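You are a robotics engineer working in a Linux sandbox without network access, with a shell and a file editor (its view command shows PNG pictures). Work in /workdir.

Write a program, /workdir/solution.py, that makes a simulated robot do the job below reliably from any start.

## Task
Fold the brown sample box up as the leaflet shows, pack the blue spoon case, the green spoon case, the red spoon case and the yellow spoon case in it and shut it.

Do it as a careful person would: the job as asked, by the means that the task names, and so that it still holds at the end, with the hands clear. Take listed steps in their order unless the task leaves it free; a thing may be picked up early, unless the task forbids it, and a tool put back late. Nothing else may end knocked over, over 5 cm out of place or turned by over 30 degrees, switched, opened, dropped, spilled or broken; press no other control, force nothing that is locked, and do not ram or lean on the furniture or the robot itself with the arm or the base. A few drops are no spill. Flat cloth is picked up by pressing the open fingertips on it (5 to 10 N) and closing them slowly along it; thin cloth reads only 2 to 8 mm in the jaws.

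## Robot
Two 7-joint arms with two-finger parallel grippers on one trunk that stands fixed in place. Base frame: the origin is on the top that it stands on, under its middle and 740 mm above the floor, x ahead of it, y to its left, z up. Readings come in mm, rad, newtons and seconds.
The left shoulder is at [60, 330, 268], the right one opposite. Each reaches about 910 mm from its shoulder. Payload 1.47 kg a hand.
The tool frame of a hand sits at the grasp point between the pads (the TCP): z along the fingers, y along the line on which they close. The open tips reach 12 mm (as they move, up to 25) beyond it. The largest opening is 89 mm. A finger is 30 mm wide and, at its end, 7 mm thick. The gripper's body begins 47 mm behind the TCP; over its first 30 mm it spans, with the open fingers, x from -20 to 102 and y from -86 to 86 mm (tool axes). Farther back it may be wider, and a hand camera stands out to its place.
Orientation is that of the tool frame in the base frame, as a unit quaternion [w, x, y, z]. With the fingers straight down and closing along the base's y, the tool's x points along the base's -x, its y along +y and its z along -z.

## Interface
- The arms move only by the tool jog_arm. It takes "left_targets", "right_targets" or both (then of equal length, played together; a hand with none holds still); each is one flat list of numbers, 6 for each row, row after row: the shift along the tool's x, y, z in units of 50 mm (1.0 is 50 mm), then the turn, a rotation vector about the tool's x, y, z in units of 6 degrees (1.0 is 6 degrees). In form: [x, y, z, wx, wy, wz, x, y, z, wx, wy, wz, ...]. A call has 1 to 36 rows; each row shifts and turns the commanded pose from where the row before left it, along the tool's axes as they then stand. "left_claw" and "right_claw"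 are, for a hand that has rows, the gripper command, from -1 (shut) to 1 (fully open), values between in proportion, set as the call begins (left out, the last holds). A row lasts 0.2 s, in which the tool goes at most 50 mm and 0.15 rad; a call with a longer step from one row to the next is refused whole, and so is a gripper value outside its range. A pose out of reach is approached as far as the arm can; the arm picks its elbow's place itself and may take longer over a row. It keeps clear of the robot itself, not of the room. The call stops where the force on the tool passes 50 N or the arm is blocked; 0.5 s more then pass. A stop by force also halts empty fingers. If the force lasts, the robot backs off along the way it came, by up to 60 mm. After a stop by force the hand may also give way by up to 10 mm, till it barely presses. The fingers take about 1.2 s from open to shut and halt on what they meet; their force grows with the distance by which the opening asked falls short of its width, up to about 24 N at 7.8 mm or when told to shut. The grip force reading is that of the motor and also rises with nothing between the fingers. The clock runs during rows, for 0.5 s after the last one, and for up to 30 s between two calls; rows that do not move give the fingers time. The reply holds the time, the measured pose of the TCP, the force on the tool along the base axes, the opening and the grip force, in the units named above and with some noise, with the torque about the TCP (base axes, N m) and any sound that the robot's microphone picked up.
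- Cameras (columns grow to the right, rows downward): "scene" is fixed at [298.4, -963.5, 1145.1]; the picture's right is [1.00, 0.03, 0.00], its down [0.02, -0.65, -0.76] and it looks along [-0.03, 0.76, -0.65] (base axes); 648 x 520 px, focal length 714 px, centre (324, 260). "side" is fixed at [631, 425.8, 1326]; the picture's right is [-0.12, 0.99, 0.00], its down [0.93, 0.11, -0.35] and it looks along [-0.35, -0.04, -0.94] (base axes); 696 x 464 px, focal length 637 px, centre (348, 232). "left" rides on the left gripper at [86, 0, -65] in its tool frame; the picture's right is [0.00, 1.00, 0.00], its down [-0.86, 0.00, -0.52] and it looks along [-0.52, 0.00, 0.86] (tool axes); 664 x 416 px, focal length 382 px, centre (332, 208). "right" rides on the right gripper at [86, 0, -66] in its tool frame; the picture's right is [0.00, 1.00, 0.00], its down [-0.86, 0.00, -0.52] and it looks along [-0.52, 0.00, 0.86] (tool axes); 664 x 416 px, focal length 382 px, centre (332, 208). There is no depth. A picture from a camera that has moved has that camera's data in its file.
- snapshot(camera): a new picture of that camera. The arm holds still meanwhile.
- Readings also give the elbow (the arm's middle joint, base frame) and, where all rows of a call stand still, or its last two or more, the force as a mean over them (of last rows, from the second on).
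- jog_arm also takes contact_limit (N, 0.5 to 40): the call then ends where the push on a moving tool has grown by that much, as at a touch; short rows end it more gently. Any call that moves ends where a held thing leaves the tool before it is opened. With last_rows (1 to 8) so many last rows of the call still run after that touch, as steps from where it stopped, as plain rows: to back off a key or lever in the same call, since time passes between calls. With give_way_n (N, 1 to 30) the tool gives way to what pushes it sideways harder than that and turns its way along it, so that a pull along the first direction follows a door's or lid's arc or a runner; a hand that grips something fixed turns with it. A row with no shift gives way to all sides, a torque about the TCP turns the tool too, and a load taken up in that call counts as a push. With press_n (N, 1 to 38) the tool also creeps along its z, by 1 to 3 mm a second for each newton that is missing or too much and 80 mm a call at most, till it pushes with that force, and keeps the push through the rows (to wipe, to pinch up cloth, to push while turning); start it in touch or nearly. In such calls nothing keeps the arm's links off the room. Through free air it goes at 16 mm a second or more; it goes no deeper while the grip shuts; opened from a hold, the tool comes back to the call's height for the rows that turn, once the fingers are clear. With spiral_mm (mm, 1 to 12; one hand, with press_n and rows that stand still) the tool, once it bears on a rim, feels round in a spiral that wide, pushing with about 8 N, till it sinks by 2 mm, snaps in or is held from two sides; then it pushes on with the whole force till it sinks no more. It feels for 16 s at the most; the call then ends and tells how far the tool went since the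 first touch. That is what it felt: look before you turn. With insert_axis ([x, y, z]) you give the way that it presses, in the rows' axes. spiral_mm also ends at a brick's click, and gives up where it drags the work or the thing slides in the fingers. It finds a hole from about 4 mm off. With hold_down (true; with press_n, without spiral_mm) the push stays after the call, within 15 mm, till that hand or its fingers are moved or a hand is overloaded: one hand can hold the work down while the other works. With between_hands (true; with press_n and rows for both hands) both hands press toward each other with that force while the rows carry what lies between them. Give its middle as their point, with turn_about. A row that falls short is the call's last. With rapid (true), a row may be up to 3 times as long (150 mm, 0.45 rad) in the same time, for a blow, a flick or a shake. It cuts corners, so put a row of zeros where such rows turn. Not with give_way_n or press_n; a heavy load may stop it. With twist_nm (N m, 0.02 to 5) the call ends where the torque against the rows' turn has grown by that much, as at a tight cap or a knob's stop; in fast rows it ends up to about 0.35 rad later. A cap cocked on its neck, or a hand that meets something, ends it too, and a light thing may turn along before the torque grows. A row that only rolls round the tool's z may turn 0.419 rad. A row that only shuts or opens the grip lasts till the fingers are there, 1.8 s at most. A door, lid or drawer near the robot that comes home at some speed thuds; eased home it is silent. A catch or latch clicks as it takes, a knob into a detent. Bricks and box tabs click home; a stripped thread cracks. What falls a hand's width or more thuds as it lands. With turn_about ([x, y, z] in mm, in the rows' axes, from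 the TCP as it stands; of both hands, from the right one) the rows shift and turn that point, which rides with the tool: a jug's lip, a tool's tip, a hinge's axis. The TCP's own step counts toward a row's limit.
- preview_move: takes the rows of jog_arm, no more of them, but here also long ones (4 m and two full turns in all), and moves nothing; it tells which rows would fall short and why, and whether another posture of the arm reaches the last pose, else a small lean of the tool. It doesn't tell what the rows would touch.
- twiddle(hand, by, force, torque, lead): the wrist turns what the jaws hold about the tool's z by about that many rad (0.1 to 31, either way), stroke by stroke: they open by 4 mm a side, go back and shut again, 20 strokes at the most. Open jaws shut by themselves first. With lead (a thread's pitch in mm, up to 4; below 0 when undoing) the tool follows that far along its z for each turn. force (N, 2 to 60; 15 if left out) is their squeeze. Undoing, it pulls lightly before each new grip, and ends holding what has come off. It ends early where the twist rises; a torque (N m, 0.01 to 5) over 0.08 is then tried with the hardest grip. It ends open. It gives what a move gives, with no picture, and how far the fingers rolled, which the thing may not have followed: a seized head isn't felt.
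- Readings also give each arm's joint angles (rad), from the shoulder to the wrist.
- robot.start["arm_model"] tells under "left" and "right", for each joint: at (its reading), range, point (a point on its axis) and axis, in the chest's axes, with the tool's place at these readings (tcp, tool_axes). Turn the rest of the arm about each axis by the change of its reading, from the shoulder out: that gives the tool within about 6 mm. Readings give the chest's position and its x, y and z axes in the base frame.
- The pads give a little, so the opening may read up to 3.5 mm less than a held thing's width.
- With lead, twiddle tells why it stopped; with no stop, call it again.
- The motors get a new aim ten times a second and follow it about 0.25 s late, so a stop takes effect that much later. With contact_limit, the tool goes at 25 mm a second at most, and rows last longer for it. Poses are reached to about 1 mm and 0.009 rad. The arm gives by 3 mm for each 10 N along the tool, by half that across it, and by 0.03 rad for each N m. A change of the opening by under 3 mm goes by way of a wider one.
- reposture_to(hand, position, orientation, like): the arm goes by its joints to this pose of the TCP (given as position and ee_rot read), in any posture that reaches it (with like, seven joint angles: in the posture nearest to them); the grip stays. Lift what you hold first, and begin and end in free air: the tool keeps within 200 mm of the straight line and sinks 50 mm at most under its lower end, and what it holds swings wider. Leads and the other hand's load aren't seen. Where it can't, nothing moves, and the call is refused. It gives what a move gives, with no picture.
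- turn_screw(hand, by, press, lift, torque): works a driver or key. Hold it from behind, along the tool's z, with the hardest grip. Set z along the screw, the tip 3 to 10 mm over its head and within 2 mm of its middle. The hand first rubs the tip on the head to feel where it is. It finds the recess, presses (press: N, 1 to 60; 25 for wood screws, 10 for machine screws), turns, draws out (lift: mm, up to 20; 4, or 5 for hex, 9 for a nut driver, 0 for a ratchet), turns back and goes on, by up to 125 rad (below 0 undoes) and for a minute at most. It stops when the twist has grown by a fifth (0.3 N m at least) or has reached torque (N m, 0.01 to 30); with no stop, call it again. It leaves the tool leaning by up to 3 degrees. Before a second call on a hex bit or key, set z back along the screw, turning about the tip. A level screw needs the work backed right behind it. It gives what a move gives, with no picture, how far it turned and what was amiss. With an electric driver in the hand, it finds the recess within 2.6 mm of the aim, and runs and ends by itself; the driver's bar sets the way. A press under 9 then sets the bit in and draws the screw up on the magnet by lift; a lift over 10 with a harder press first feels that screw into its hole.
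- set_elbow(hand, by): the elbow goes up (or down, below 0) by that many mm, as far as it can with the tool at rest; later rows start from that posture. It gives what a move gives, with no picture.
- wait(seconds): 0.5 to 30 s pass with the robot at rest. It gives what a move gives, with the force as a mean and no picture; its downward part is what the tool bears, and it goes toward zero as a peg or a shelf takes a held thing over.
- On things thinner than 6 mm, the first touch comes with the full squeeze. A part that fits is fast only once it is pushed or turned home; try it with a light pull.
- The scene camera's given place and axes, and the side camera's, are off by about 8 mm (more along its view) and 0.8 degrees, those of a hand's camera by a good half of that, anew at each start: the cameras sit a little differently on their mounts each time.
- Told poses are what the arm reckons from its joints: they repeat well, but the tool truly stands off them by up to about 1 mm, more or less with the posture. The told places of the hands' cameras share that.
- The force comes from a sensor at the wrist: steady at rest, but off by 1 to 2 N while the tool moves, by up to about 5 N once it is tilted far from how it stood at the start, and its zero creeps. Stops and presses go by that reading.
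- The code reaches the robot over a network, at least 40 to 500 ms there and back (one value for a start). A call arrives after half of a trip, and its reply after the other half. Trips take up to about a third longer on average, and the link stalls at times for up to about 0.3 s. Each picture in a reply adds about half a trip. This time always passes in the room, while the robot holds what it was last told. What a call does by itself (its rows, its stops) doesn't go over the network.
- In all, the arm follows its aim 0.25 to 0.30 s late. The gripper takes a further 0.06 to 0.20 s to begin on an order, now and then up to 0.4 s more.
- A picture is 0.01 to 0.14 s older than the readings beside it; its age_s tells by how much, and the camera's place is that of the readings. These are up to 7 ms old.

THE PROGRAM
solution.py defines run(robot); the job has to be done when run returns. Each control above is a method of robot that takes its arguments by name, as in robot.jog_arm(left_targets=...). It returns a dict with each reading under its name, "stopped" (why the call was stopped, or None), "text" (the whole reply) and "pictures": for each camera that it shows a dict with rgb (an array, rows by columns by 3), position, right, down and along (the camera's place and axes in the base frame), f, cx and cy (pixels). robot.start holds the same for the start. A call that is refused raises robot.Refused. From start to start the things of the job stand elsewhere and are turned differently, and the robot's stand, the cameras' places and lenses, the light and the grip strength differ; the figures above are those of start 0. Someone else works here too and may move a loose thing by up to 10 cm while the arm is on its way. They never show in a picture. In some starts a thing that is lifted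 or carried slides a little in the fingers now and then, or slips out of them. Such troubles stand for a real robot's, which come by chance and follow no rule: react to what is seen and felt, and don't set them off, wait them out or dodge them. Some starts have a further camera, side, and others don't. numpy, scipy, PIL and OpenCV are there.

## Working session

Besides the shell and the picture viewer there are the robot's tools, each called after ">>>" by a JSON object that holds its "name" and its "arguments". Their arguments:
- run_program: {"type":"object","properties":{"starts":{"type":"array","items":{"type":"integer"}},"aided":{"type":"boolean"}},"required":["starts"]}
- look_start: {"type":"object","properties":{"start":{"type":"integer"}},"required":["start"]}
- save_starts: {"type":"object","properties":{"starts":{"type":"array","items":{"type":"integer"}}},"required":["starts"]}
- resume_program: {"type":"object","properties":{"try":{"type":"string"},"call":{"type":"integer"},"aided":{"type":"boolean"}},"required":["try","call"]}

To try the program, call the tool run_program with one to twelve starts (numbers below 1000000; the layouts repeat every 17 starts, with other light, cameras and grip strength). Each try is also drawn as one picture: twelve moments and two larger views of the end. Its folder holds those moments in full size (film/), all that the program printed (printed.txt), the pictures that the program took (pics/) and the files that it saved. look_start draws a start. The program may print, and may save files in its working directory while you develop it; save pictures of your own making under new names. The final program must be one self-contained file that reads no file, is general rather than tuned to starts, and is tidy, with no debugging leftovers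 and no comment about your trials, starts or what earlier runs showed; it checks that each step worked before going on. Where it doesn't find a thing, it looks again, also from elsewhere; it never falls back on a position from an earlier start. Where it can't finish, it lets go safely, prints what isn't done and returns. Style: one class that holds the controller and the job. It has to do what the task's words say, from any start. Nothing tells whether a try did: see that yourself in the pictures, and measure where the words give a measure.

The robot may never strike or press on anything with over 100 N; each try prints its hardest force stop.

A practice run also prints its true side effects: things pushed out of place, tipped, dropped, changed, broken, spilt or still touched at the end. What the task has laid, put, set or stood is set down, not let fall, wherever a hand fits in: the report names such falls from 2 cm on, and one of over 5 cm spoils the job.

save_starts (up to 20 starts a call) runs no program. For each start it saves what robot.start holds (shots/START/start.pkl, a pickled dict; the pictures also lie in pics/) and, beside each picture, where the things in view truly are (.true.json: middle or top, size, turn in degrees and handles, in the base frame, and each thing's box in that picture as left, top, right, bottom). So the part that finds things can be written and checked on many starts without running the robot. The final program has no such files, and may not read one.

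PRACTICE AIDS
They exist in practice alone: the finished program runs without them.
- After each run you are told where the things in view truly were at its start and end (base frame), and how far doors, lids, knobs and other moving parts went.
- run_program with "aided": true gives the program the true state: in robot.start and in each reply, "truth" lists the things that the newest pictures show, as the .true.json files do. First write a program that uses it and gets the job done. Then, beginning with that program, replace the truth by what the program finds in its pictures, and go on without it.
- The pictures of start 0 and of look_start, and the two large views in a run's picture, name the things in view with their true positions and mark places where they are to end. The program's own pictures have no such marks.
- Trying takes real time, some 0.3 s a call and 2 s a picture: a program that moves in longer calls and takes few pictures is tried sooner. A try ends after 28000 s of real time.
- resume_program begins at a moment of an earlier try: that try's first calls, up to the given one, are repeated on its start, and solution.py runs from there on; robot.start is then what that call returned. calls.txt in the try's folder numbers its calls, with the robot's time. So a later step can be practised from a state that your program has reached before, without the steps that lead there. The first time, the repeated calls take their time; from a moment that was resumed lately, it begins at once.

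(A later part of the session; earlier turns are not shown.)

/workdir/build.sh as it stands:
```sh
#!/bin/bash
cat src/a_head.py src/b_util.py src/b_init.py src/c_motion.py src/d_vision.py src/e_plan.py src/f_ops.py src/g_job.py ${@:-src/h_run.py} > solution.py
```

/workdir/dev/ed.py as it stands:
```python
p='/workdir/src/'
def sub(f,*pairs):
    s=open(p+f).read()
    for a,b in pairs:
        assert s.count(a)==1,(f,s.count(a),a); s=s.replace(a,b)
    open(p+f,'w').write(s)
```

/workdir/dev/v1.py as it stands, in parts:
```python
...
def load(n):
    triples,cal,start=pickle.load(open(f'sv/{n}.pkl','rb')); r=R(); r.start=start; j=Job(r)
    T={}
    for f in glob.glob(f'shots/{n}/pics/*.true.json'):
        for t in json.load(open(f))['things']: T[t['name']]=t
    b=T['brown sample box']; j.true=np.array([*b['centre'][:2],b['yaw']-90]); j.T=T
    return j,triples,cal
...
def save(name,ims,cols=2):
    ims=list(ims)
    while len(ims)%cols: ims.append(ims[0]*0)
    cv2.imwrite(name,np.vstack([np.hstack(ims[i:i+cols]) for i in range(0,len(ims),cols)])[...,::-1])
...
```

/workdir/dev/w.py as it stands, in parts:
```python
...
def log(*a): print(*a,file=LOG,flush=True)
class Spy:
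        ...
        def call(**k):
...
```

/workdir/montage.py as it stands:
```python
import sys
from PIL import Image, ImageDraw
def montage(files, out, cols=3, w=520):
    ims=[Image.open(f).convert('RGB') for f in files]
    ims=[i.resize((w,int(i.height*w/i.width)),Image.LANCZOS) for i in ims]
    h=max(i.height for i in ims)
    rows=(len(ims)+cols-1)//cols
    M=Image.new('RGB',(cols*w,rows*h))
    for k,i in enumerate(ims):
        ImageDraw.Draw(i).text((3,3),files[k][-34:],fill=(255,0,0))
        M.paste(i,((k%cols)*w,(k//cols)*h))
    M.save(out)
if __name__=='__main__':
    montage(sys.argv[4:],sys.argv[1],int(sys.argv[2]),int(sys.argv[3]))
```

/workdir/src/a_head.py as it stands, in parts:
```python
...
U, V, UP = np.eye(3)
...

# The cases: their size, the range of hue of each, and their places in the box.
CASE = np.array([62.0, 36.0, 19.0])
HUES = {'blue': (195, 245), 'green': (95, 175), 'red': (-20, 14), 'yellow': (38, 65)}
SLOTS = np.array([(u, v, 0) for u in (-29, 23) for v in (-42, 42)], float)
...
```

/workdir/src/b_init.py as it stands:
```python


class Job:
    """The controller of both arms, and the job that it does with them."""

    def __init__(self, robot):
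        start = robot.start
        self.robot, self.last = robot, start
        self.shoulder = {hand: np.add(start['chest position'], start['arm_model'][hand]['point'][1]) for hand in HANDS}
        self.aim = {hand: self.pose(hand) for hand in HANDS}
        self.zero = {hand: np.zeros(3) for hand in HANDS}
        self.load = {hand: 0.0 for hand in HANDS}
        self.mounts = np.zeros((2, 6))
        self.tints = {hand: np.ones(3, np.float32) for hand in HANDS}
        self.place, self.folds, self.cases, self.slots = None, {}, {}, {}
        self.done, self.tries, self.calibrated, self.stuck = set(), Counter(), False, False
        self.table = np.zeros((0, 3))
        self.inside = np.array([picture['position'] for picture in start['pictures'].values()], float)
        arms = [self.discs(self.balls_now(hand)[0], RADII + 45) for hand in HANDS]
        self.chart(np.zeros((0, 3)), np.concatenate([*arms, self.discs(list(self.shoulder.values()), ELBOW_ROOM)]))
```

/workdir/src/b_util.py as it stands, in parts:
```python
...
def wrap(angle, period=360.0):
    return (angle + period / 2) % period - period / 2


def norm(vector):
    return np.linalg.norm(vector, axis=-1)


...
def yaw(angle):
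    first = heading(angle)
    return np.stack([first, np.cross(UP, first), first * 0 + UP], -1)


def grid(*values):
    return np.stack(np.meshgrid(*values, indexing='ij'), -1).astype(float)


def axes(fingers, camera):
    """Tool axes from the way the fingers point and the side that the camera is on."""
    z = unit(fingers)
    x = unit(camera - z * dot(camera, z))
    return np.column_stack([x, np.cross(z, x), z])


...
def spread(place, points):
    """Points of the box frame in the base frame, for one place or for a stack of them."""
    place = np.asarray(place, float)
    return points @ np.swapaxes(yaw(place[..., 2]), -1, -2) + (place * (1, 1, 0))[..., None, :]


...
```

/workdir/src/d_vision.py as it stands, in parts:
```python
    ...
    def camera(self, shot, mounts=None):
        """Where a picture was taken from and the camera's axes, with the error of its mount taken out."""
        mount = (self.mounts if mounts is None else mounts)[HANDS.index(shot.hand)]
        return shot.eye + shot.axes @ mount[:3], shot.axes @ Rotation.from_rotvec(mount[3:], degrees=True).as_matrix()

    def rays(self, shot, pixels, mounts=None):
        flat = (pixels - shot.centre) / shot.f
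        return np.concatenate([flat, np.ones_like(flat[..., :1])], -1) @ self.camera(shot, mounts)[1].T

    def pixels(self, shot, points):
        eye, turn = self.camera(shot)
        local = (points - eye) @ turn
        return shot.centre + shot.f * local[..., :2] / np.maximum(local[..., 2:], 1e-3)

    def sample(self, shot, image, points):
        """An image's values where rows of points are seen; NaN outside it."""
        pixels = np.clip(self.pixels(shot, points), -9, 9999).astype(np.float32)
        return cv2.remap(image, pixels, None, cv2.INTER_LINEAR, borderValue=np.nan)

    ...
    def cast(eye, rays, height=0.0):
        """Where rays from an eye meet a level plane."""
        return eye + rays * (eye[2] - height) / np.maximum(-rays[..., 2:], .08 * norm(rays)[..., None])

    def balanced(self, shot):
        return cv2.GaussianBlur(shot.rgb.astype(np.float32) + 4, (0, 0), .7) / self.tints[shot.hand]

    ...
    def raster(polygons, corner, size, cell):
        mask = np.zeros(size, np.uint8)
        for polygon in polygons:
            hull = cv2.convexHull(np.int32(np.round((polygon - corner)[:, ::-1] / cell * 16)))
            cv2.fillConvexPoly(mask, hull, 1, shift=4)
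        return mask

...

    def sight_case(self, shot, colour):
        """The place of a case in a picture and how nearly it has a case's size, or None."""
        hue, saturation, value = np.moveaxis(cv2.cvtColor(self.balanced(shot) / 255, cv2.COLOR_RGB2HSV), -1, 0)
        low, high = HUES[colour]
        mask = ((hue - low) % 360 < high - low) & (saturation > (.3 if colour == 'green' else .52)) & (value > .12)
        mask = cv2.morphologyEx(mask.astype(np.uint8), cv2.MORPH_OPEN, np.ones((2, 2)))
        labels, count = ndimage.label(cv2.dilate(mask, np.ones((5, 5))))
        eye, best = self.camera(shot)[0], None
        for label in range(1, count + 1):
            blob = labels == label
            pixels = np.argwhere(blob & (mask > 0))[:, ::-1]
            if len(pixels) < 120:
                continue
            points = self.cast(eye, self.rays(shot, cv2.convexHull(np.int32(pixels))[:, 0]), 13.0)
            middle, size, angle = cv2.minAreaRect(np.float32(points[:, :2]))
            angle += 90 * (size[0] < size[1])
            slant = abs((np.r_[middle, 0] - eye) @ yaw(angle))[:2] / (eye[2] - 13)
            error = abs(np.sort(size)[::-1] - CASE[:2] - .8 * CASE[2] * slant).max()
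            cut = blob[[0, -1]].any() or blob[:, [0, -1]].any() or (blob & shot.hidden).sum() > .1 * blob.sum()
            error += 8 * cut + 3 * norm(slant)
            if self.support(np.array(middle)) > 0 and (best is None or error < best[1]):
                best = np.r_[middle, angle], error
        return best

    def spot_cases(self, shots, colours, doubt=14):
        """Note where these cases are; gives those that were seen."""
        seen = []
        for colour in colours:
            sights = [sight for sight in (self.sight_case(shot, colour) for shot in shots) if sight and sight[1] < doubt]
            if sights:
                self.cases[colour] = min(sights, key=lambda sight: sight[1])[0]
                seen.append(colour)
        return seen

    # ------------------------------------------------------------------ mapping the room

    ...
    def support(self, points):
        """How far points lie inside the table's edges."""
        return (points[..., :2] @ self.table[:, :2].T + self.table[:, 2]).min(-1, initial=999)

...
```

```bash
cd /workdir && grep -v "jog" runs/044_start8/log.txt | cut -c1-170 | tail -48
```

```text
  FIT 0.93 [  64.8 -162.3  184.1] 
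  TRU ERR [-0.8 -0.6  0.1] tilt 0 
  CASE blue [ 104.2 -534.7    0.7] [5.1] true ([104.0, -537.0, 14.0], 0.0, 0)
  CASE green None [46.] true ([201.0, -542.0, 14.0], -5.0, 0)
  CASE red [ 107.3 -460.   172.3] [13.1 37.8] true ([108.0, -463.0, 14.0], -7.0, 0)
  CASE yellow None [45.8] true ([206.0, -469.0, 14.0], -1.0, 0)
63 80s rep survey/find_cases/travel R [ 299.6 -350.3  269.6] F[0.1 0.1 0.4] g0.0 
64 snap right survey/find_cases/snap
  CASE yellow [ 206.  -467.9  179.7] [4.2] true ([206.0, -469.0, 14.0], -1.0, 0)
  CASE green None [46.] true ([201.0, -542.0, 14.0], -5.0, 0)
65 84s rep survey/find_cases/travel R [ 200.2 -650.4  269.4] F[0.6 0.3 0.1] g0.0 
66 snap right survey/find_cases/snap
  CASE green None [] true ([201.0, -542.0, 14.0], -5.0, 0)
67 88s rep survey/find_cases/travel R [ 149.1 -600.   269.8] F[0.2 0.1 0.2] g0.0 
68 snap right survey/find_cases/snap
  CASE green None [46.1] true ([201.0, -542.0, 14.0], -5.0, 0)
69 92s rep survey/find_cases/travel R [  49.9 -600.1  270.3] F[ 0.1 -0.1  0.3] g0.0 
70 snap right survey/find_cases/snap
  CASE green None [41.7] true ([201.0, -542.0, 14.0], -5.0, 0)
71 96s rep survey/find_cases/travel L [250.7  98.5 124.6] F[ 0.1 -0.1 -0.3] g0.0 
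72 100s rep survey/find_cases/travel L [249.6  50.  269.7] F[ 0.   0.  -0.1] g0.0 
73 snap left survey/find_cases/snap
  CASE green None [] true ([201.0, -542.0, 14.0], -5.0, 0)
74 104s rep survey/find_cases/travel R [ 300.  -300.2  269.9] F[-0.1 -0.3  0.4] g0.0 
75 snap right survey/find_cases/snap
  CASE green None [30.5] true ([201.0, -542.0, 14.0], -5.0, 0)
76 106s rep survey/find_cases/travel L [299.5 300.3 270.2] F[0.3 0.  0.1] g0.0 
77 snap left survey/find_cases/snap
  CASE green None [] true ([201.0, -542.0, 14.0], -5.0, 0)
78 111s rep survey/find_cases/travel R [ 299.7 -249.9  269.8] F[-0.3 -0.1  0.4] g0.0 
79 snap right survey/find_cases/snap
  CASE green None [] true ([201.0, -542.0, 14.0], -5.0, 0)
80 114s rep survey/find_cases/travel L [400.5 249.5 270.1] F[-0.1  0.4 -0.1] g0.0 
81 snap left survey/find_cases/snap
  CASE green None [] true ([201.0, -542.0, 14.0], -5.0, 0)
82 118s rep survey/find_cases/travel R [ 350.2 -250.3  270.1] F[-0.5 -0.2  0.5] g0.0 
83 snap right survey/find_cases/snap
  CASE green None [14.] true ([201.0, -542.0, 14.0], -5.0, 0)
84 120s rep survey/find_cases/travel R [ 199.9 -550.1  270.3] F[-0.2 -0.1  0.3] g0.0 
85 snap right survey/find_cases/snap
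  CASE green None [24.3] true ([201.0, -542.0, 14.0], -5.0, 0)
86 124s rep survey/find_cases/travel L [350.  249.4 270.5] F[ 0.3  0.1 -0.1] g0.0 
87 snap left survey/find_cases/snap
  CASE green None [] true ([201.0, -542.0, 14.0], -5.0, 0)
88 129s rep survey/find_cases/travel L [350.6 299.9 270.2] F[ 0.2  0.  -0.2] g0.0 
89 snap left survey/find_cases/snap
  CASE green None [] true ([201.0, -542.0, 14.0], -5.0, 0)
END t 129 real 182
```

```bash
cd /workdir && P=runs/044_start8/pics && python montage.py v/m.png 2 664 $P/064_right.png $P/068_right.png $P/083_right.png $P/085_right.png
```

```text
Traceback (most recent call last):
  File "/workdir/montage.py", line 14, in <module>
    montage(sys.argv[4:],sys.argv[1],int(sys.argv[2]),int(sys.argv[3]))
    ~~~~~~~^^^^^^^^^^^^^^^^^^^^^^^^^^^^^^^^^^^^^^^^^^^^^^^^^^^^^^^^^^^^
  File "/workdir/montage.py", line 4, in montage
    ims=[Image.open(f).convert('RGB') for f in files]
         ~~~~~~~~~~^^^
FileNotFoundError: [Errno 2] No such file or directory: 'runs/044_start8/pics/064_right.png'
```

View /workdir/v/m.png

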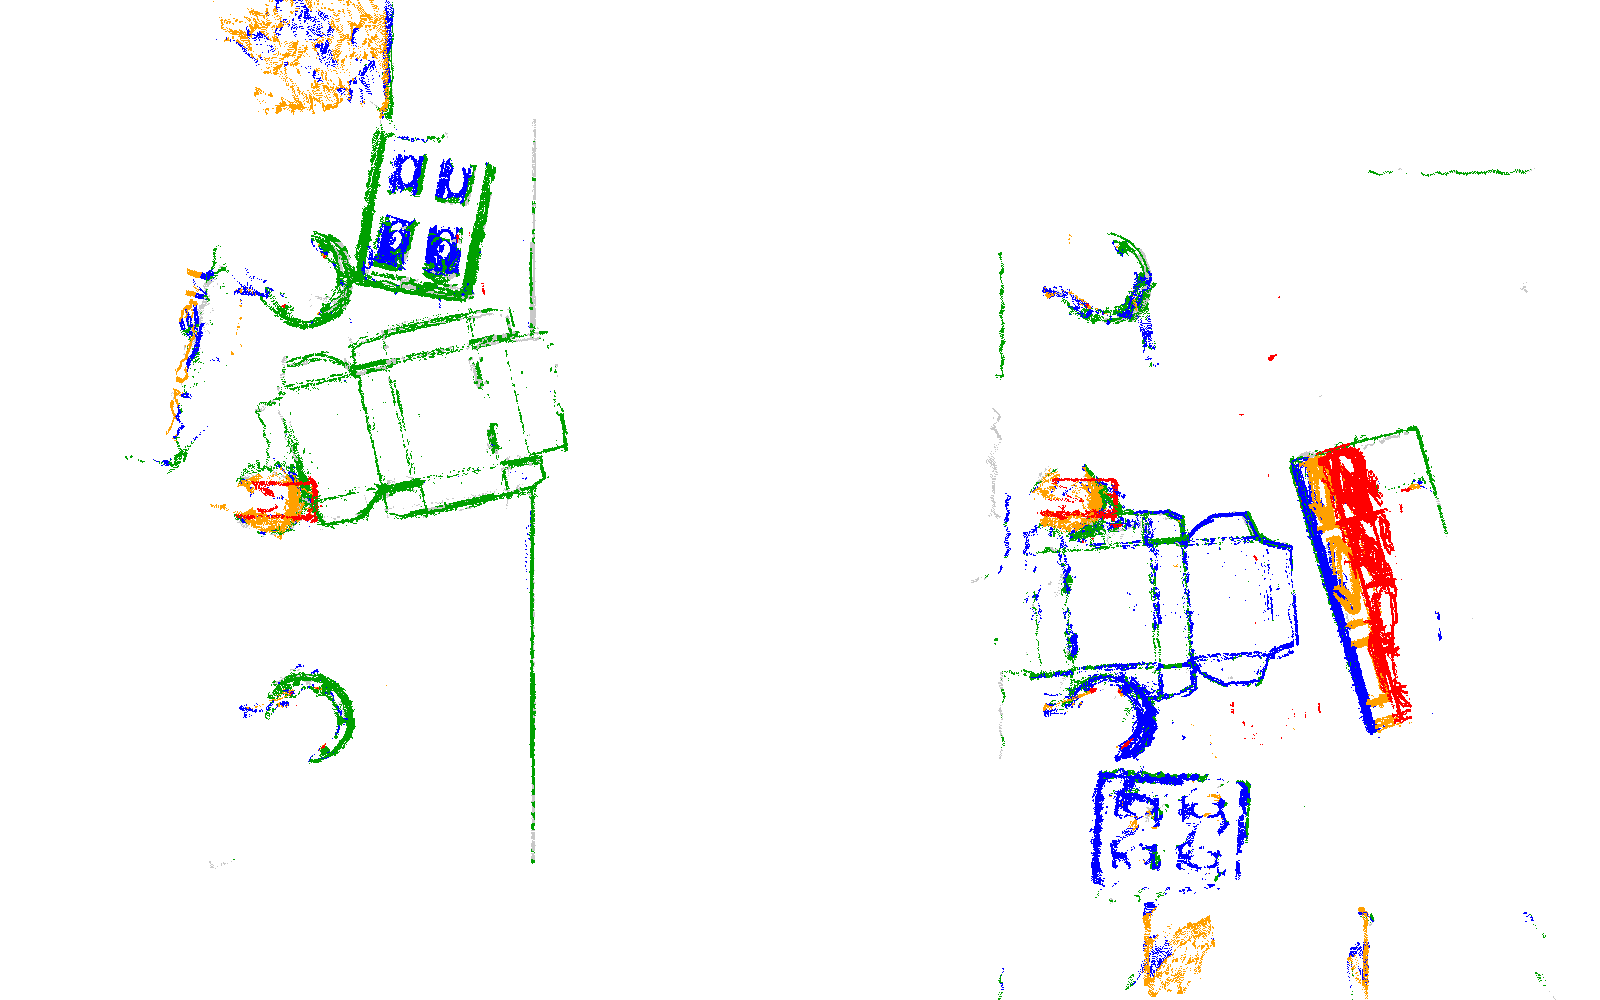

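```bash
cd /workdir && ls runs/044_start8/pics | grep png | tr '\n' ' '; echo;  ls runs/044_start0/pics | grep png | tr '\n' ' '
```

```text
000_left.png 000_right.png 000_scene.png 000_side.png 004_left.png 006_left.png 008_left.png 011_left.png 013_left.png 015_left.png 018_right.png 020_right.png 022_right.png 024_left.png 027_left.png 029_left.png 032_left.png 034_left.png 036_left.png 039_left.png 041_left.png 043_left.png 046_left.png 048_left.png 050_left.png 053_left.png 055_left.png 057_left.png 061_right.png 063_right.png 066_right.png 068_right.png 071_right.png 073_right.png 076_right.png 078_right.png 081_right.png 083_right.png 087_left.png 090_right.png 092_left.png 095_right.png 097_left.png 100_right.png 102_right.png 105_left.png 107_left.png 
000_left.png 000_right.png 000_scene.png 000_side.png 004_right.png 006_right.png 008_right.png 010_left.png 013_left.png 015_left.png 017_right.png 019_right.png 022_right.png 025_left.png 027_left.png 030_left.png 032_right.png 034_right.png 036_right.png 039_left.png 041_left.png 043_left.png 046_left.png 048_left.png 050_left.png 054_left.png 056_left.png 058_left.png 062_right.png 064_right.png 067_right.png 071_right.png 074_right.png 076_right.png 079_left.png 081_left.png 084_right.png 086_left.png 088_right.png 093_right.png 119_left.png 120_right.png 121_left.png 122_right.png 125_right.png 130_left.png 131_right.png 142_right.png 165_left.png 166_right.png 169_left.png 170_right.png 184_left.png 204_left.png 205_right.png 
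```

```bash
cd /workdir && cat > pic.py <<'E'
"""pic.py RUN cols call...: montage of the pictures of these snapshot calls -> v/m.png"""
import sys,glob,re,subprocess
run=sys.argv[1]
snaps=[int(l.split()[0]) for l in open(f'runs/{run}/log.txt') if re.match(r'\d+ snap',l)]
files=[f for f in sorted(glob.glob(f'runs/{run}/pics/*.png'),key=lambda f:(int(f.split('/')[-1].split('_')[0]),f)) if not f.split('/')[-1].startswith('000')]
files=files[-len(snaps):]
subprocess.run(['python','montage.py','v/m.png',sys.argv[2],'664']+[files[snaps.index(int(c))] for c in sys.argv[3:]])
E
python pic.py 044_start8 2 64 68 83 85; grep -c snap runs/044_start8/log.txt; ls runs/044_start8/pics/*.png | wc -l
```

```text
43
47
```

View /workdir/v/m.png

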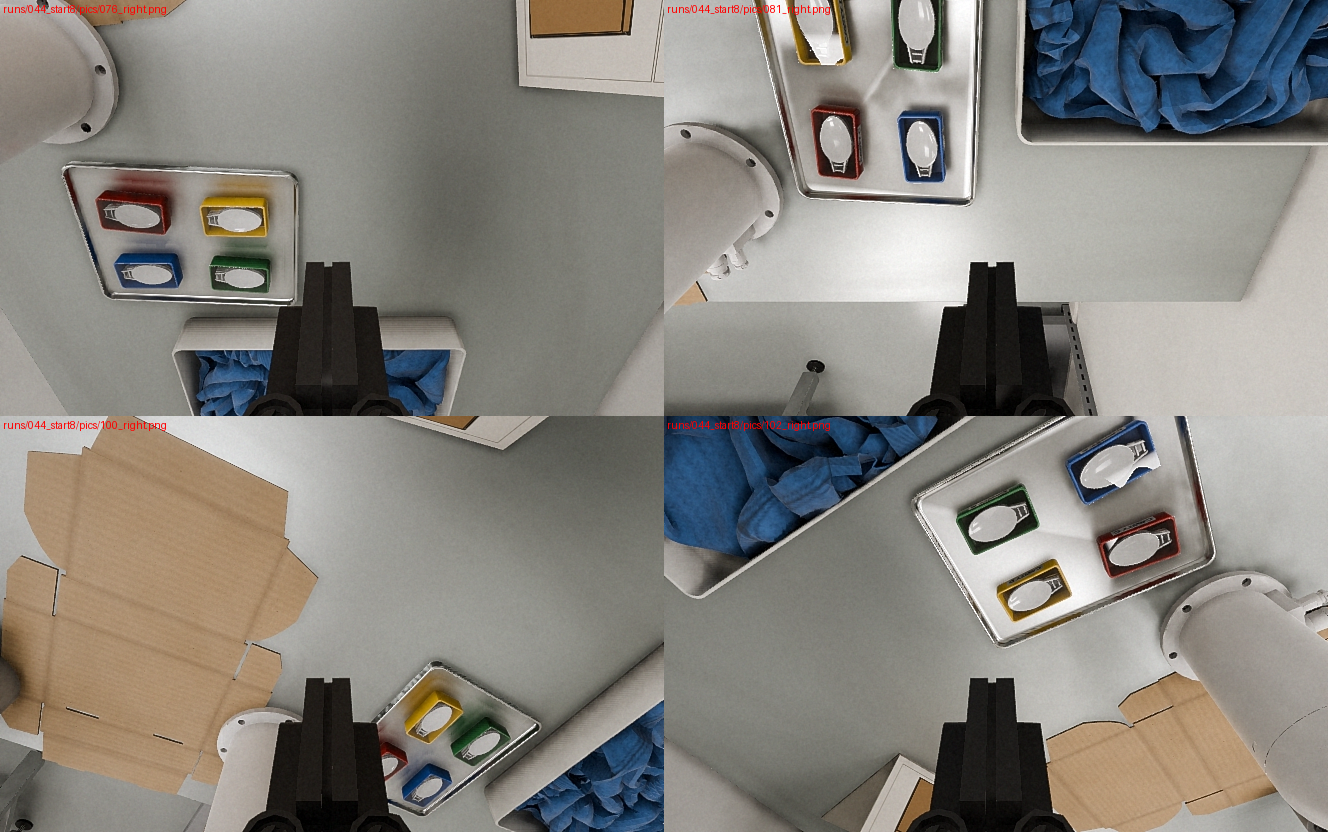

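```bash
cd /workdir && ./build.sh && cat > dev/c1.py <<'E'
from v1 import *
# crops of every case in the saved surveys, with the colour masks
def crops(n):
    j,triples,cal=load(n); j.__dict__.update(pickle.load(open(f'sv/job{n}.pkl','rb')))
    out=[]
    for s in [t[0] for t in triples]+cal:
        for c in HUES:
            p=np.array(j.T[c+' spoon case']['centre']); x,y=j.pixels(s,p)
            if 30<x<634 and 30<y<386 and not s.hidden[int(y),int(x)] and (p-s.eye)@s.axes[:,2]>0: out.append((j,s,c,int(x),int(y)))
    return out
if __name__=='__main__':
    rows=[]
    for n in range(12):
        cr=crops(n); row=[]
        for col in HUES:
            l=[k for k in cr if k[2]==col]
            if not l: row+= [np.zeros((120,120,3),np.uint8)]; continue
            j,s,c,x,y=l[0]; im=np.pad(s.rgb,((60,60),(60,60),(0,0)))[y:y+120,x:x+120]; row.append(im)
        rows.append(np.hstack(row))
    im=np.vstack([np.hstack(rows[i:i+3]) for i in range(0,12,3)]); cv2.imwrite('v/m.png',im[...,::-1])
E
python dev/c1.py; python - <<'E'
import cv2,numpy as np
im=cv2.imread('/workdir/runs/044_start8/pics/076_right.png')[...,::-1]
b=cv2.GaussianBlur(im.astype(np.float32)+4,(0,0),.7); h=cv2.cvtColor(b/255,cv2.COLOR_RGB2HSV)
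for y in range(250,298,2): print(y,im[y,222],h[y,222].round(2),'|',im[y,240],h[y,240].round(2))
E
```

```text
250 [118 119 105] [67.71  0.11  0.48] | [84 92 76] [92.5   0.17  0.37]
252 [93 95 82] [69.39  0.13  0.4 ] | [64 74 60] [100.75   0.19   0.3 ]
254 [84 86 74] [73.64  0.13  0.35] | [47 59 44] [107.39   0.25   0.24]
256 [17 31 13] [107.89   0.35   0.19] | [37 49 35] [112.71   0.29   0.2 ]
258 [18 43 22] [127.18   0.54   0.18] | [11 28 11] [120.4    0.51   0.13]
260 [16 49 20] [128.52   0.61   0.21] | [17 40 18] [125.89   0.55   0.17]
262 [24 65 32] [130.53   0.6    0.26] | [20 54 26] [129.98   0.59   0.23]
264 [26 68 31] [126.61   0.51   0.31] | [26 65 32] [128.68   0.58   0.27]
266 [ 77 103  75] [116.1    0.26   0.41] | [47 85 50] [123.38   0.36   0.39]
268 [67 73 59] [88.22  0.18  0.3 ] | [48 59 42] [103.93   0.15   0.44]
270 [78 76 68] [52.41  0.11  0.34] | [186 183 180] [3.888e+01 3.000e-02 7.200e-01]
272 [90 88 82] [42.65  0.07  0.46] | [178 174 174] [18.04  0.03  0.72]
274 [101  99  96] [37.98  0.05  0.53] | [183 178 176] [18.51  0.03  0.73]
276 [118 115 109] [36.55  0.07  0.5 ] | [187 185 181] [3.541e+01 3.000e-02 7.400e-01]
278 [149 145 141] [29.14  0.06  0.55] | [182 180 176] [3.024e+01 3.000e-02 7.300e-01]
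280 [136 134 127] [45.53  0.05  0.58] | [187 184 180] [29.93  0.03  0.74]
282 [50 51 44] [73.34  0.09  0.33] | [180 178 174] [3.918e+01 3.000e-02 7.200e-01]
284 [45 52 42] [101.01   0.18   0.21] | [178 177 175] [4.142e+01 2.000e-02 7.200e-01]
286 [47 56 43] [101.73   0.22   0.24] | [187 184 181] [4.179e+01 3.000e-02 7.400e-01]
288 [44 56 39] [104.44   0.27   0.25] | [55 61 52] [100.33   0.11   0.37]
290 [119 130 110] [93.34  0.15  0.48] | [41 62 38] [109.76   0.27   0.32]
292 [143 142 133] [56.11  0.07  0.58] | [153 161 147] [92.93  0.1   0.6 ]
294 [140 137 129] [42.74  0.07  0.56] | [145 143 136] [46.23  0.06  0.58]
296 [141 140 134] [4.625e+01 4.000e-02 6.600e-01] | [134 132 123] [43.69  0.06  0.62]
```

View /workdir/v/m.png

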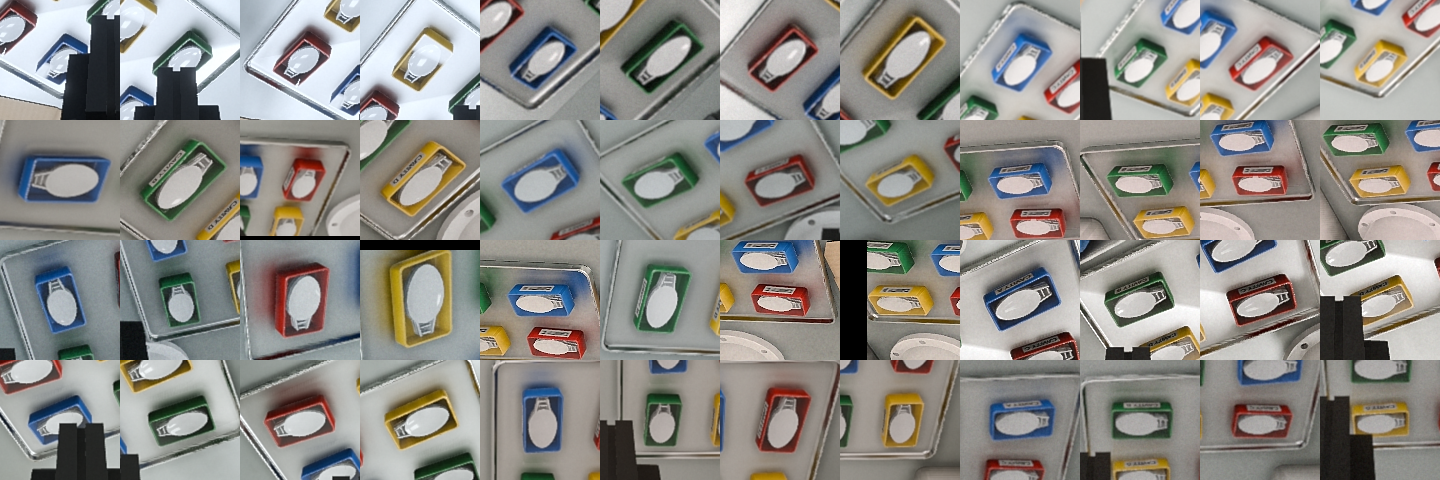

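```bash
cd /workdir && python - <<'E'
import sys,re; sys.path.insert(0,'dev')
s=open('src/d_vision.py').read()
a=s.index("    def sight_case(self"); b=s.index("    # ------------------------------------------------------------------ mapping the room")
s=s[:a]+'''    def sight_case(self, shot, colour):
        """How well a picture shows a case, a coloured rim round a pale spoon, and where."""
        hue, saturation, value = np.moveaxis(cv2.cvtColor(self.balanced(shot) / 255, cv2.COLOR_RGB2HSV), -1, 0)
        low, high, vivid = HUES[colour]
        tinge = np.clip(1.5 * saturation / vivid - .5, 0, 1) * ((hue - low) % 360 < high - low) * (value > .09)
        labels, count = ndimage.label(cv2.dilate(np.uint8(cv2.blur(tinge, (3, 3)) > .6), np.ones((9, 9))))
        eye, best, cell = self.camera(shot)[0], (0.0, None), 1.25
        for label in np.argsort(-np.bincount(labels.ravel())[1:])[:4] + 1:
            points = self.cast(eye, self.rays(shot, np.argwhere(labels == label)[:, ::-1]), 13.0)
            middle, extent = (points.min(0) + points.max(0)) / 2, np.ptp(points, axis=0).max()
            if not 25 < extent < 170 or norm(middle - eye) > 1.7 * eye[2] or self.support(middle) < 0:
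                continue
            steps = np.arange(-70, 71) * cell
            seen = np.nan_to_num(self.sample(shot, tinge, middle + grid(steps, steps, [0])[:, :, 0]))
            for angle in range(0, 180, 3):
                corners = spread((*middle[:2], angle), grid((-.5, .5), (-.5, .5), (.22, 1.2)).reshape(-1, 3) * CASE)
                whole, spoon = (self.raster([self.cast(eye, points - eye, 13.0)[:, :2]], middle[:2] - 48 * cell, (97, 97), cell)
                                for points in (corners, middle + (corners - middle) * (.4, .3, 0) + 6 * UP))
                inner, outer = whole - cv2.erode(whole, np.ones((5, 5))), cv2.dilate(whole, np.ones((5, 5))) - whole
                template = np.float32(inner / inner.sum() - outer / outer.sum() - .5 * spoon / spoon.sum())
                score = cv2.filter2D(seen, -1, template, borderType=cv2.BORDER_CONSTANT)
                if score.max() > best[0]:
                    shift = steps[list(np.unravel_index(score.argmax(), score.shape))]
                    best = score.max(), np.r_[middle[:2] + shift, angle]
        return best

    def spot_cases(self, shots, colours):
        """Note where these cases are; gives those that were seen."""
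        sights = {colour: max((self.sight_case(shot, colour) for shot in shots), key=lambda sight: sight[0])
                  for colour in colours}
        seen = {colour: place for colour, (score, place) in sights.items() if score > .3}
        self.cases.update(seen)
        return set(seen)

'''+s[b:]
open('src/d_vision.py','w').write(s)
from ed import sub
sub('a_head.py',("HUES = {'blue': (195, 245), 'green': (95, 175), 'red': (-20, 14), 'yellow': (38, 65)}","HUES = {'blue': (195, 245, .6), 'green': (95, 175, .42), 'red': (-20, 14, .6), 'yellow': (38, 65, .65)}"),
("the range of hue of each,","the range of hue and the saturation of each,"))
E
./build.sh; cat > dev/c2.py <<'E'
from v1 import *
res=[]
for n in map(int,sys.argv[1:]):
    j,triples,cal=load(n); j.__dict__.update(pickle.load(open(f'sv/job{n}.pkl','rb'))); t0=time.time(); line=[]
    for c in HUES:
        t=j.T[c+' spoon case']; l=[]
        for s in [t[0] for t in triples]+cal:
            sc,p=j.sight_case(s,c)
            x,y=j.pixels(s,np.array(t['centre'])); vis=20<x<644 and 20<y<396 and not s.hidden[int(y),int(x)]
            if sc>.12 or vis:
                e=np.r_[(np.r_[p[:2]-t['centre'][:2],0]@yaw(t['yaw']))[:2],wrap(p[2]-t['yaw'],180)] if p is not None else np.full(3,99)
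                l.append('%.2f%s(%s)'%(sc,'' if vis else '*',','.join('%.0f'%v for v in e)))
        line.append(c[0].upper()+' '+' '.join(l))
    print(n,' | '.join(line),'%.0fs'%(time.time()-t0))
E
(python dev/c2.py 0 1 2 3 4 5 & python dev/c2.py 6 7 8 9 10 11; wait)
```

```text
6 B 0.26*(2,1,6) 0.44(-2,-0,0) 0.45(-4,-1,0) 0.00(99,99,99) | G 0.17*(-0,50,89) 0.30(2,-1,-1) 0.34(1,-0,-1) | R 0.38(3,2,4) 0.28(3,3,1) 0.24*(-3,1,-2) 0.24(8,2,-86) 0.24(-1,2,1) | Y 0.49(3,2,1) 0.33(2,-0,4) 0.20*(-0,-0,-2) 0.31(0,1,1) 0.16*(-0,-1,1) 2s
7 B 0.34(-4,-4,9) 0.36(-3,-3,0) 0.19*(-1,-3,0) 0.15*(-2,-4,0) 0.32(-2,-4,0) 0.34(-4,-4,3) 0.36(-4,-3,3) | G 0.21*(0,-4,2) 0.32(2,-3,-1) 0.25(-1,-4,-1) 0.27(1,-4,-1) 0.24(1,-4,-1) 0.28(0,-4,-1) | R 0.00(99,99,99) 0.36(-0,-4,-2) 0.24(-5,-3,7) 0.17*(-2,-1,4) 0.28(-0,-4,-2) 0.27(1,-5,1) 0.26*(2,-4,1) 0.30(-3,-4,1) 0.28*(1,-4,1) | Y 0.00(99,99,99) 0.34(-0,-5,1) 0.27(2,-5,1) 0.20*(1,-5,1) 0.29(0,-4,1) 0.30(0,-1,7) 3s
8 B 0.32(-1,-4,0) | G 0.18(3,6,-1) | R 0.34(-2,-4,-2) | Y 0.17(1,8,1) 0.34(-1,2,-2) 1s
9 B 0.30(3,-1,0) 0.28(3,-4,0) 0.23(4,-5,0) 0.20(5,-4,0) 0.35(-1,0,6) 0.34(-0,0,6) | G 0.25(-2,-3,-1) 0.13(5,1,-1) 0.10(5,-6,2) 0.24(-3,-3,2) 0.25(1,-4,-1) | R 0.31(-2,2,1) 0.26(3,-4,1) 0.19(5,-6,1) 0.00(99,99,99) 0.40(1,1,4) 0.41(1,1,4) | Y 0.41(2,2,-2) 0.26(5,-4,1) 0.00(99,99,99) 0.51(2,2,1) 0.49(2,2,1) 2s
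10 B 0.19*(-18,-17,-46) 0.35(-3,0,5) 0.26(-2,-3,2) 0.15*(71,15,2) 0.27(-1,-0,5) | G 0.20(1,3,1) 0.19*(-5,-3,4) 0.13(16,56,-89) | R 0.33(1,-2,0) 0.23(5,2,12) 0.18*(17,-1,72) 0.00(99,99,99) | Y 0.34(2,-1,0) 0.32(4,-1,0) 0.39(7,5,3) 0.00(99,99,99) 2s
11 B 0.32(-1,-4,1) 0.30(-4,0,-2) 0.25*(-7,1,-8) 0.14*(3,-1,1) 0.23(1,-4,4) | G 0.15(3,2,0) 0.21(5,1,-12) 0.17*(-11,37,0) 0.14*(11,-17,-90) | R 0.26(1,-1,11) 0.28(2,6,2) 0.40(0,3,2) | Y 0.29(1,-2,2) 0.28(4,6,2) 0.29(1,2,2) 0.14*(-1,-1,5) 2s
0 B 0.17*(-52,-23,-58) 0.21(-2,-4,-1) 0.29(0,-4,-1) 0.32(-0,-6,2) 0.25*(2,-6,-1) 0.23(-0,-4,5) | G 0.17(-3,-5,1) 0.30(0,-5,1) 0.35(0,-5,1) 0.00(99,99,99) | R 0.16(-1,-4,0) 0.31(0,-6,0) 0.17*(2,8,0) 0.17(3,-8,21) 0.16*(3,-6,0) | Y 0.14(4,-4,0) 0.30(1,-4,-6) 0.23*(2,-5,3) 2s
1 B 0.31(4,-3,-1) 0.29(6,-2,-1) 0.29(-3,-2,8) 0.32(0,4,-1) 0.32(2,1,-10) 0.28(-1,-0,-4) 0.29(-0,-0,-4) | G 0.28(3,-3,-2) 0.25(5,-2,1) 0.00(99,99,99) 0.24(4,6,-2) 0.26(4,-1,-2) 0.00(99,99,99) 0.00(99,99,99) | R 0.27(-0,4,0) 0.28(1,5,-3) 0.30(-0,4,0) 0.34(2,5,-3) 0.00(99,99,99) 0.28(-2,1,6) | Y 0.35(3,-1,0) 0.34(4,1,-12) 0.28(4,3,-3) 0.36(1,2,-3) 0.00(99,99,99) 3s
2 B 0.30(5,-1,-3) 0.19*(-3,-1,0) 0.40(-1,1,0) 0.21*(2,3,-3) 0.38(3,-3,-3) | G 0.21(7,-1,-1) 0.19(4,-4,-7) 0.37(1,1,-1) 0.26(2,-4,2) | R 0.27(6,-1,-2) 0.50(4,0,-2) 0.29(3,-3,-2) | Y 0.28(8,-1,-2) 0.29*(3,2,-2) 0.36(4,-3,1) 2s
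3 B 0.33(-1,-1,1) 0.27*(-1,-2,-2) 0.27(1,1,1) 0.25*(-2,-3,-2) 0.34(-3,-2,1) 0.25(1,-1,-2) 0.36(-1,0,1) | G 0.18*(2,4,0) 0.26(-1,-3,0) 0.30(2,-3,0) 0.00(99,99,99) 0.23(4,1,0) | R 0.29*(-3,2,-1) 0.17*(-1,-1,5) 0.28(-3,0,8) 0.13*(-2,-1,2) 0.33(-3,-4,-1) 0.27(-2,-2,2) 0.34(-2,-1,-1) | Y 0.34(-1,-3,-1) 0.31(0,-4,-1) 0.00(99,99,99) 0.34(1,0,-1) 3s
4 B 0.17*(-1,2,1) 0.34(-3,-1,4) 0.24(-0,-2,1) | G 0.24(2,-2,0) 0.12(-4,-8,3) 0.22(11,3,0) 0.00(99,99,99) | R 0.26(2,-2,-1) 0.21(8,-10,-1) 0.26(-3,-2,5) | Y 0.32(2,-2,-1) 0.25(0,-9,2) 0.25*(9,7,2) 0.00(99,99,99) 2s
5 B 0.29(-3,-2,7) 0.24(-1,-4,1) 0.20(-4,-1,1) 0.18*(0,0,7) 0.00(99,99,99) 0.26(-3,-1,4) | G 0.21(3,-2,0) 0.21(-2,-3,0) 0.18(-1,6,3) 0.16(1,1,6) | R 0.27(1,4,-16) 0.26(1,-1,11) 0.26(-3,-2,2) 0.00(99,99,99) 0.27(-3,-2,8) | Y 0.00(99,99,99) 0.17(11,14,-88) 0.23(0,-4,2) 0.00(99,99,99) 2s
```

```bash
cd /workdir && python - <<'E'
import sys,re; sys.path.insert(0,'dev')
s=open('src/d_vision.py').read()
a=s.index("    def sight_case(self"); b=s.index("    def spot_cases(")
s=s[:a]+'''    def sight_case(self, shot, colour):
        """How well a picture shows a case, a dark outline round its colour and a pale spoon, and where."""
        def slopes(image):
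            return np.dstack([cv2.Sobel(np.float32(image), cv2.CV_32F, *order) / 8 for order in ((1, 0), (0, 1))])

        def match(image, template):
            return cv2.filter2D(image, -1, np.float32(template), borderType=cv2.BORDER_CONSTANT)

        hue, saturation, value = np.moveaxis(cv2.cvtColor(self.balanced(shot) / 255, cv2.COLOR_RGB2HSV), -1, 0)
        low, high, vivid = HUES[colour]
        tinge = np.clip(1.5 * saturation / vivid - .5, 0, 1) * ((hue - low) % 360 < high - low) * (value > .09)
        labels, _ = ndimage.label(cv2.dilate(np.uint8(cv2.blur(tinge, (3, 3)) > .6), np.ones((9, 9))))
        eye, best, steps = self.camera(shot)[0], (0.0, None), np.arange(-80.0, 81)
        for label in np.argsort(-np.bincount(labels.ravel())[1:])[:4] + 1:
            points = self.cast(eye, self.rays(shot, np.argwhere(labels == label)[:, ::-1]), 13.0)
            middle, extent = (points.min(0) + points.max(0)) / 2, np.ptp(points, axis=0).max()
            if not 25 < extent < 170 or norm(middle - eye) > 1.7 * eye[2] or self.support(middle) < 0:
                continue
            plane = middle + grid(steps, steps, [0])[:, :, 0]
            seen = np.nan_to_num(self.sample(shot, tinge, plane))
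            edge = np.nan_to_num(slopes(-np.log(self.sample(shot, value * (1 - saturation) + .06, plane))))
            edge /= norm(edge)[..., None] + .04
            for angle in range(0, 180, 2):
                corners = spread((*middle[:2], angle), grid((-.5, .5), (-.5, .5), (.22, 1.2)).reshape(-1, 3) * CASE)
                whole, spoon = (self.raster([self.cast(eye, points - eye, 13.0)[:, :2]], middle[:2] - 55, (111, 111), 1.0)
                                for points in (corners, middle + (corners - middle) * (.3, .2, 0) + 6 * UP))
                outline = slopes(whole)
                score = sum(match(edge[..., k], outline[..., k]) for k in (0, 1)) / norm(outline).sum()
                score *= np.clip(5 * match(seen, whole / whole.sum() - .5 * spoon / spoon.sum()), 0, 1)
                if score.max() > best[0]:
                    best = score.max(), np.r_[plane[np.unravel_index(score.argmax(), score.shape)][:2], angle]
        return best

'''+s[b:]
open('src/d_vision.py','w').write(s)
E
./build.sh; (python dev/c2.py 0 1 2 3 4 5 & python dev/c2.py 6 7 8 9 10 11; wait)
```

```text
6 B 0.41*(2,2,5) 0.64(-4,-2,1) 0.69(-5,2,1) 0.00(99,99,99) | G 0.25*(-10,49,-82) 0.61(2,-3,0) 0.64(-5,1,0) | R 0.70(3,2,2) 0.65(-4,-2,2) 0.13*(-3,-1,0) 0.52(-2,5,-2) 0.49(0,4,0) | Y 0.63(4,3,0) 0.63(2,-3,0) 0.19*(-0,-3,-4) 0.43(2,5,2) 0.20*(-13,-9,-90) 11s
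7 B 0.55(-4,-5,8) 0.71(-4,-3,0) 0.21*(-1,-1,4) 0.66(-2,-4,0) 0.68(-5,-4,2) 0.67(-5,-3,2) | G 0.35*(-4,-5,3) 0.67(-3,-3,1) 0.67(1,-4,1) 0.60(-3,-4,-1) 0.64(-5,-3,5) 0.65(-6,-4,5) | R 0.00(99,99,99) 0.64(-1,-4,1) 0.51(-5,-3,5) 0.16*(11,12,-77) 0.60(1,-5,1) 0.61(-4,-4,3) 0.26*(-2,-3,1) 0.50(-2,-5,1) 0.31*(-3,-2,1) | Y 0.00(99,99,99) 0.64(-3,-5,1) 0.62(2,-4,1) 0.28*(-3,-4,-1) 0.61(-5,-4,3) 0.57(-5,-4,3) 15s
8 B 0.74(-0,-3,0) | G 0.40(1,-4,-1) | R 0.67(-2,-4,-1) 0.14*(15,11,79) | Y 0.35(2,-3,1) 0.50(2,8,1) 4s
9 B 0.47(2,0,-3) 0.66(1,-4,-1) 0.57(1,-4,-3) 0.52(3,-4,1) 0.65(3,3,3) 0.66(4,4,3) | G 0.70(-0,2,0) 0.34(2,-5,0) 0.15(-9,2,86) 0.69(3,2,0) 0.68(3,2,0) | R 0.68(2,2,2) 0.68(1,1,4) 0.62(3,-1,2) 0.00(99,99,99) 0.67(3,3,2) 0.68(2,3,2) | Y 0.73(2,3,-2) 0.63(2,-1,-2) 0.00(99,99,99) 0.71(4,2,0) 0.71(4,3,0) 12s
10 B 0.25*(-31,28,86) 0.64(-3,1,0) 0.55(5,4,8) 0.48(-18,-1,0) | G 0.63(-3,-0,3) 0.34*(4,1,-1) 0.48(6,7,1) | R 0.69(-3,-1,3) 0.67(5,4,5) 0.28*(23,22,83) 0.00(99,99,99) | Y 0.62(-4,-2,1) 0.63(4,3,5) 0.69(8,4,-1) 0.00(99,99,99) 8s
11 B 0.64(1,-4,1) 0.66(-0,5,1) 0.45*(-6,2,-7) 0.13*(-18,8,-69) 0.32(3,-5,5) | G 0.53(1,-2,0) 0.61(-1,5,0) 0.34*(-5,3,-10) 0.15*(17,-3,-70) | R 0.63(3,-3,2) 0.71(-1,7,2) 0.72(-6,2,-4) | Y 0.53(-2,-3,0) 0.43(3,6,2) 0.60(-6,3,-4) 0.21*(10,9,-68) 10s
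0 B 0.20*(-21,1,-4) 0.28(4,-3,-2) 0.62(4,-5,0) 0.65(4,-5,2) 0.36*(-2,-5,2) 0.12*(-49,0,-2) 0.44(3,-5,2) | G 0.21(5,0,5) 0.62(3,-5,1) 0.66(3,-5,1) 0.00(99,99,99) | R 0.47(6,1,5) 0.12*(-15,10,-73) 0.62(6,-6,-1) 0.14*(3,-3,-1) 0.30(-26,13,81) 0.35*(3,-7,-7) | Y 0.29(4,0,5) 0.57(3,-6,-1) 0.44*(3,-6,1) 9s
1 B 0.67(5,-2,-2) 0.66(6,-1,-2) 0.44(-29,22,28) 0.68(5,-2,-2) 0.57(5,-1,0) 0.57(-16,2,-4) 0.56(-17,2,-4) | G 0.67(4,5,1) 0.54(6,4,-3) 0.00(99,99,99) 0.43(4,5,1) 0.61(4,7,1) 0.00(99,99,99) 0.00(99,99,99) | R 0.68(5,4,3) 0.65(6,4,1) 0.69(5,3,-1) 0.67(4,5,-1) 0.00(99,99,99) 0.54(-18,-0,3) | Y 0.71(5,5,-1) 0.68(7,4,1) 0.45(5,3,-1) 0.68(4,6,1) 0.00(99,99,99) 13s
2 B 0.64(1,-1,0) 0.37*(-2,-2,2) 0.68(3,2,0) 0.30*(5,-3,0) 0.52(6,-4,-2) | G 0.55(4,-1,1) 0.60(-4,-3,5) 0.70(3,2,1) 0.61(6,-4,1) | R 0.62(2,1,1) 0.66(4,2,-1) 0.55(8,-1,5) | Y 0.56(4,-0,1) 0.27*(4,-3,-1) 0.54(7,-5,5) 9s
3 B 0.71(-2,4,-1) 0.25*(-1,-3,1) 0.44(-17,-1,7) 0.29*(-2,-2,-1) 0.68(2,-3,1) 0.60(4,1,1) 0.70(-3,-0,1) | G 0.28*(1,3,-2) 0.67(2,-2,0) 0.67(-2,-3,2) 0.00(99,99,99) 0.49(-2,0,2) | R 0.30*(-3,3,0) 0.21*(11,12,-78) 0.55(-4,-0,6) 0.67(1,-3,0) 0.48(-18,-2,8) 0.68(-3,-1,0) | Y 0.64(2,-3,0) 0.60(-4,-5,2) 0.00(99,99,99) 0.67(-3,-0,4) 13s
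4 B 0.44*(-22,2,-3) 0.67(-2,-2,1) 0.56(4,1,1) | G 0.66(-2,-2,2) 0.29(5,-0,2) 0.60(12,10,0) 0.00(99,99,99) | R 0.66(-2,-2,2) 0.40(7,-1,16) 0.49(-5,-3,4) | Y 0.63(-3,-3,2) 0.37(3,-3,8) 0.39*(12,6,2) 0.00(99,99,99) 8s
5 B 0.54(-3,-3,4) 0.60(2,-3,0) 0.31(-6,-1,0) 0.15*(65,-5,0) 0.00(99,99,99) 0.51(-4,-1,2) | G 0.54(-4,-3,3) 0.60(-0,-3,-1) 0.36(3,-2,-1) 0.54(-5,-1,3) | R 0.53(-3,-4,-1) 0.60(4,-4,-1) 0.52(-5,-1,3) 0.00(99,99,99) 0.52(-4,-1,5) | Y 0.00(99,99,99) 0.20(-2,0,1) 0.58(4,-4,-1) 0.00(99,99,99) 12s
```

```bash
cd /workdir && cat > dev/c3.py <<'E'
from c1 import *
tiles=[]
for n in (0,1,3,6,7,9):
    cr=crops(n)
    for col in HUES:
        l=sorted([k for k in cr if k[2]==col],key=lambda k:-j_.sight_case(k[1],col)[0] if (j_:=k[0]) else 0) if 0 else [k for k in cr if k[2]==col]
        j,s,c,x,y=max(l,key=lambda k:k[0].sight_case(k[1],col)[0]); K=2.6
        im=cv2.resize(np.pad(s.rgb,((50,50),(50,50),(0,0)))[y:y+100,x:x+100],None,fx=K,fy=K,interpolation=cv2.INTER_CUBIC); t=j.T[c+' spoon case']
        for pl,colr in (((*t['centre'][:2],t['yaw']),(255,0,255)),(j.sight_case(s,c)[1],(0,255,255))):
            p=(j.pixels(s,spread(pl,grid((-.5,.5),(-.5,.5),(.22,1.2)).reshape(-1,3)*CASE))-(x-50,y-50)+.5)*K
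            cv2.polylines(im,[cv2.convexHull(np.int32(p))],True,colr,1)
        tiles.append(im)
save('v/m.png',tiles,6)
E
python dev/c3.py
```

```text
(no output)
```

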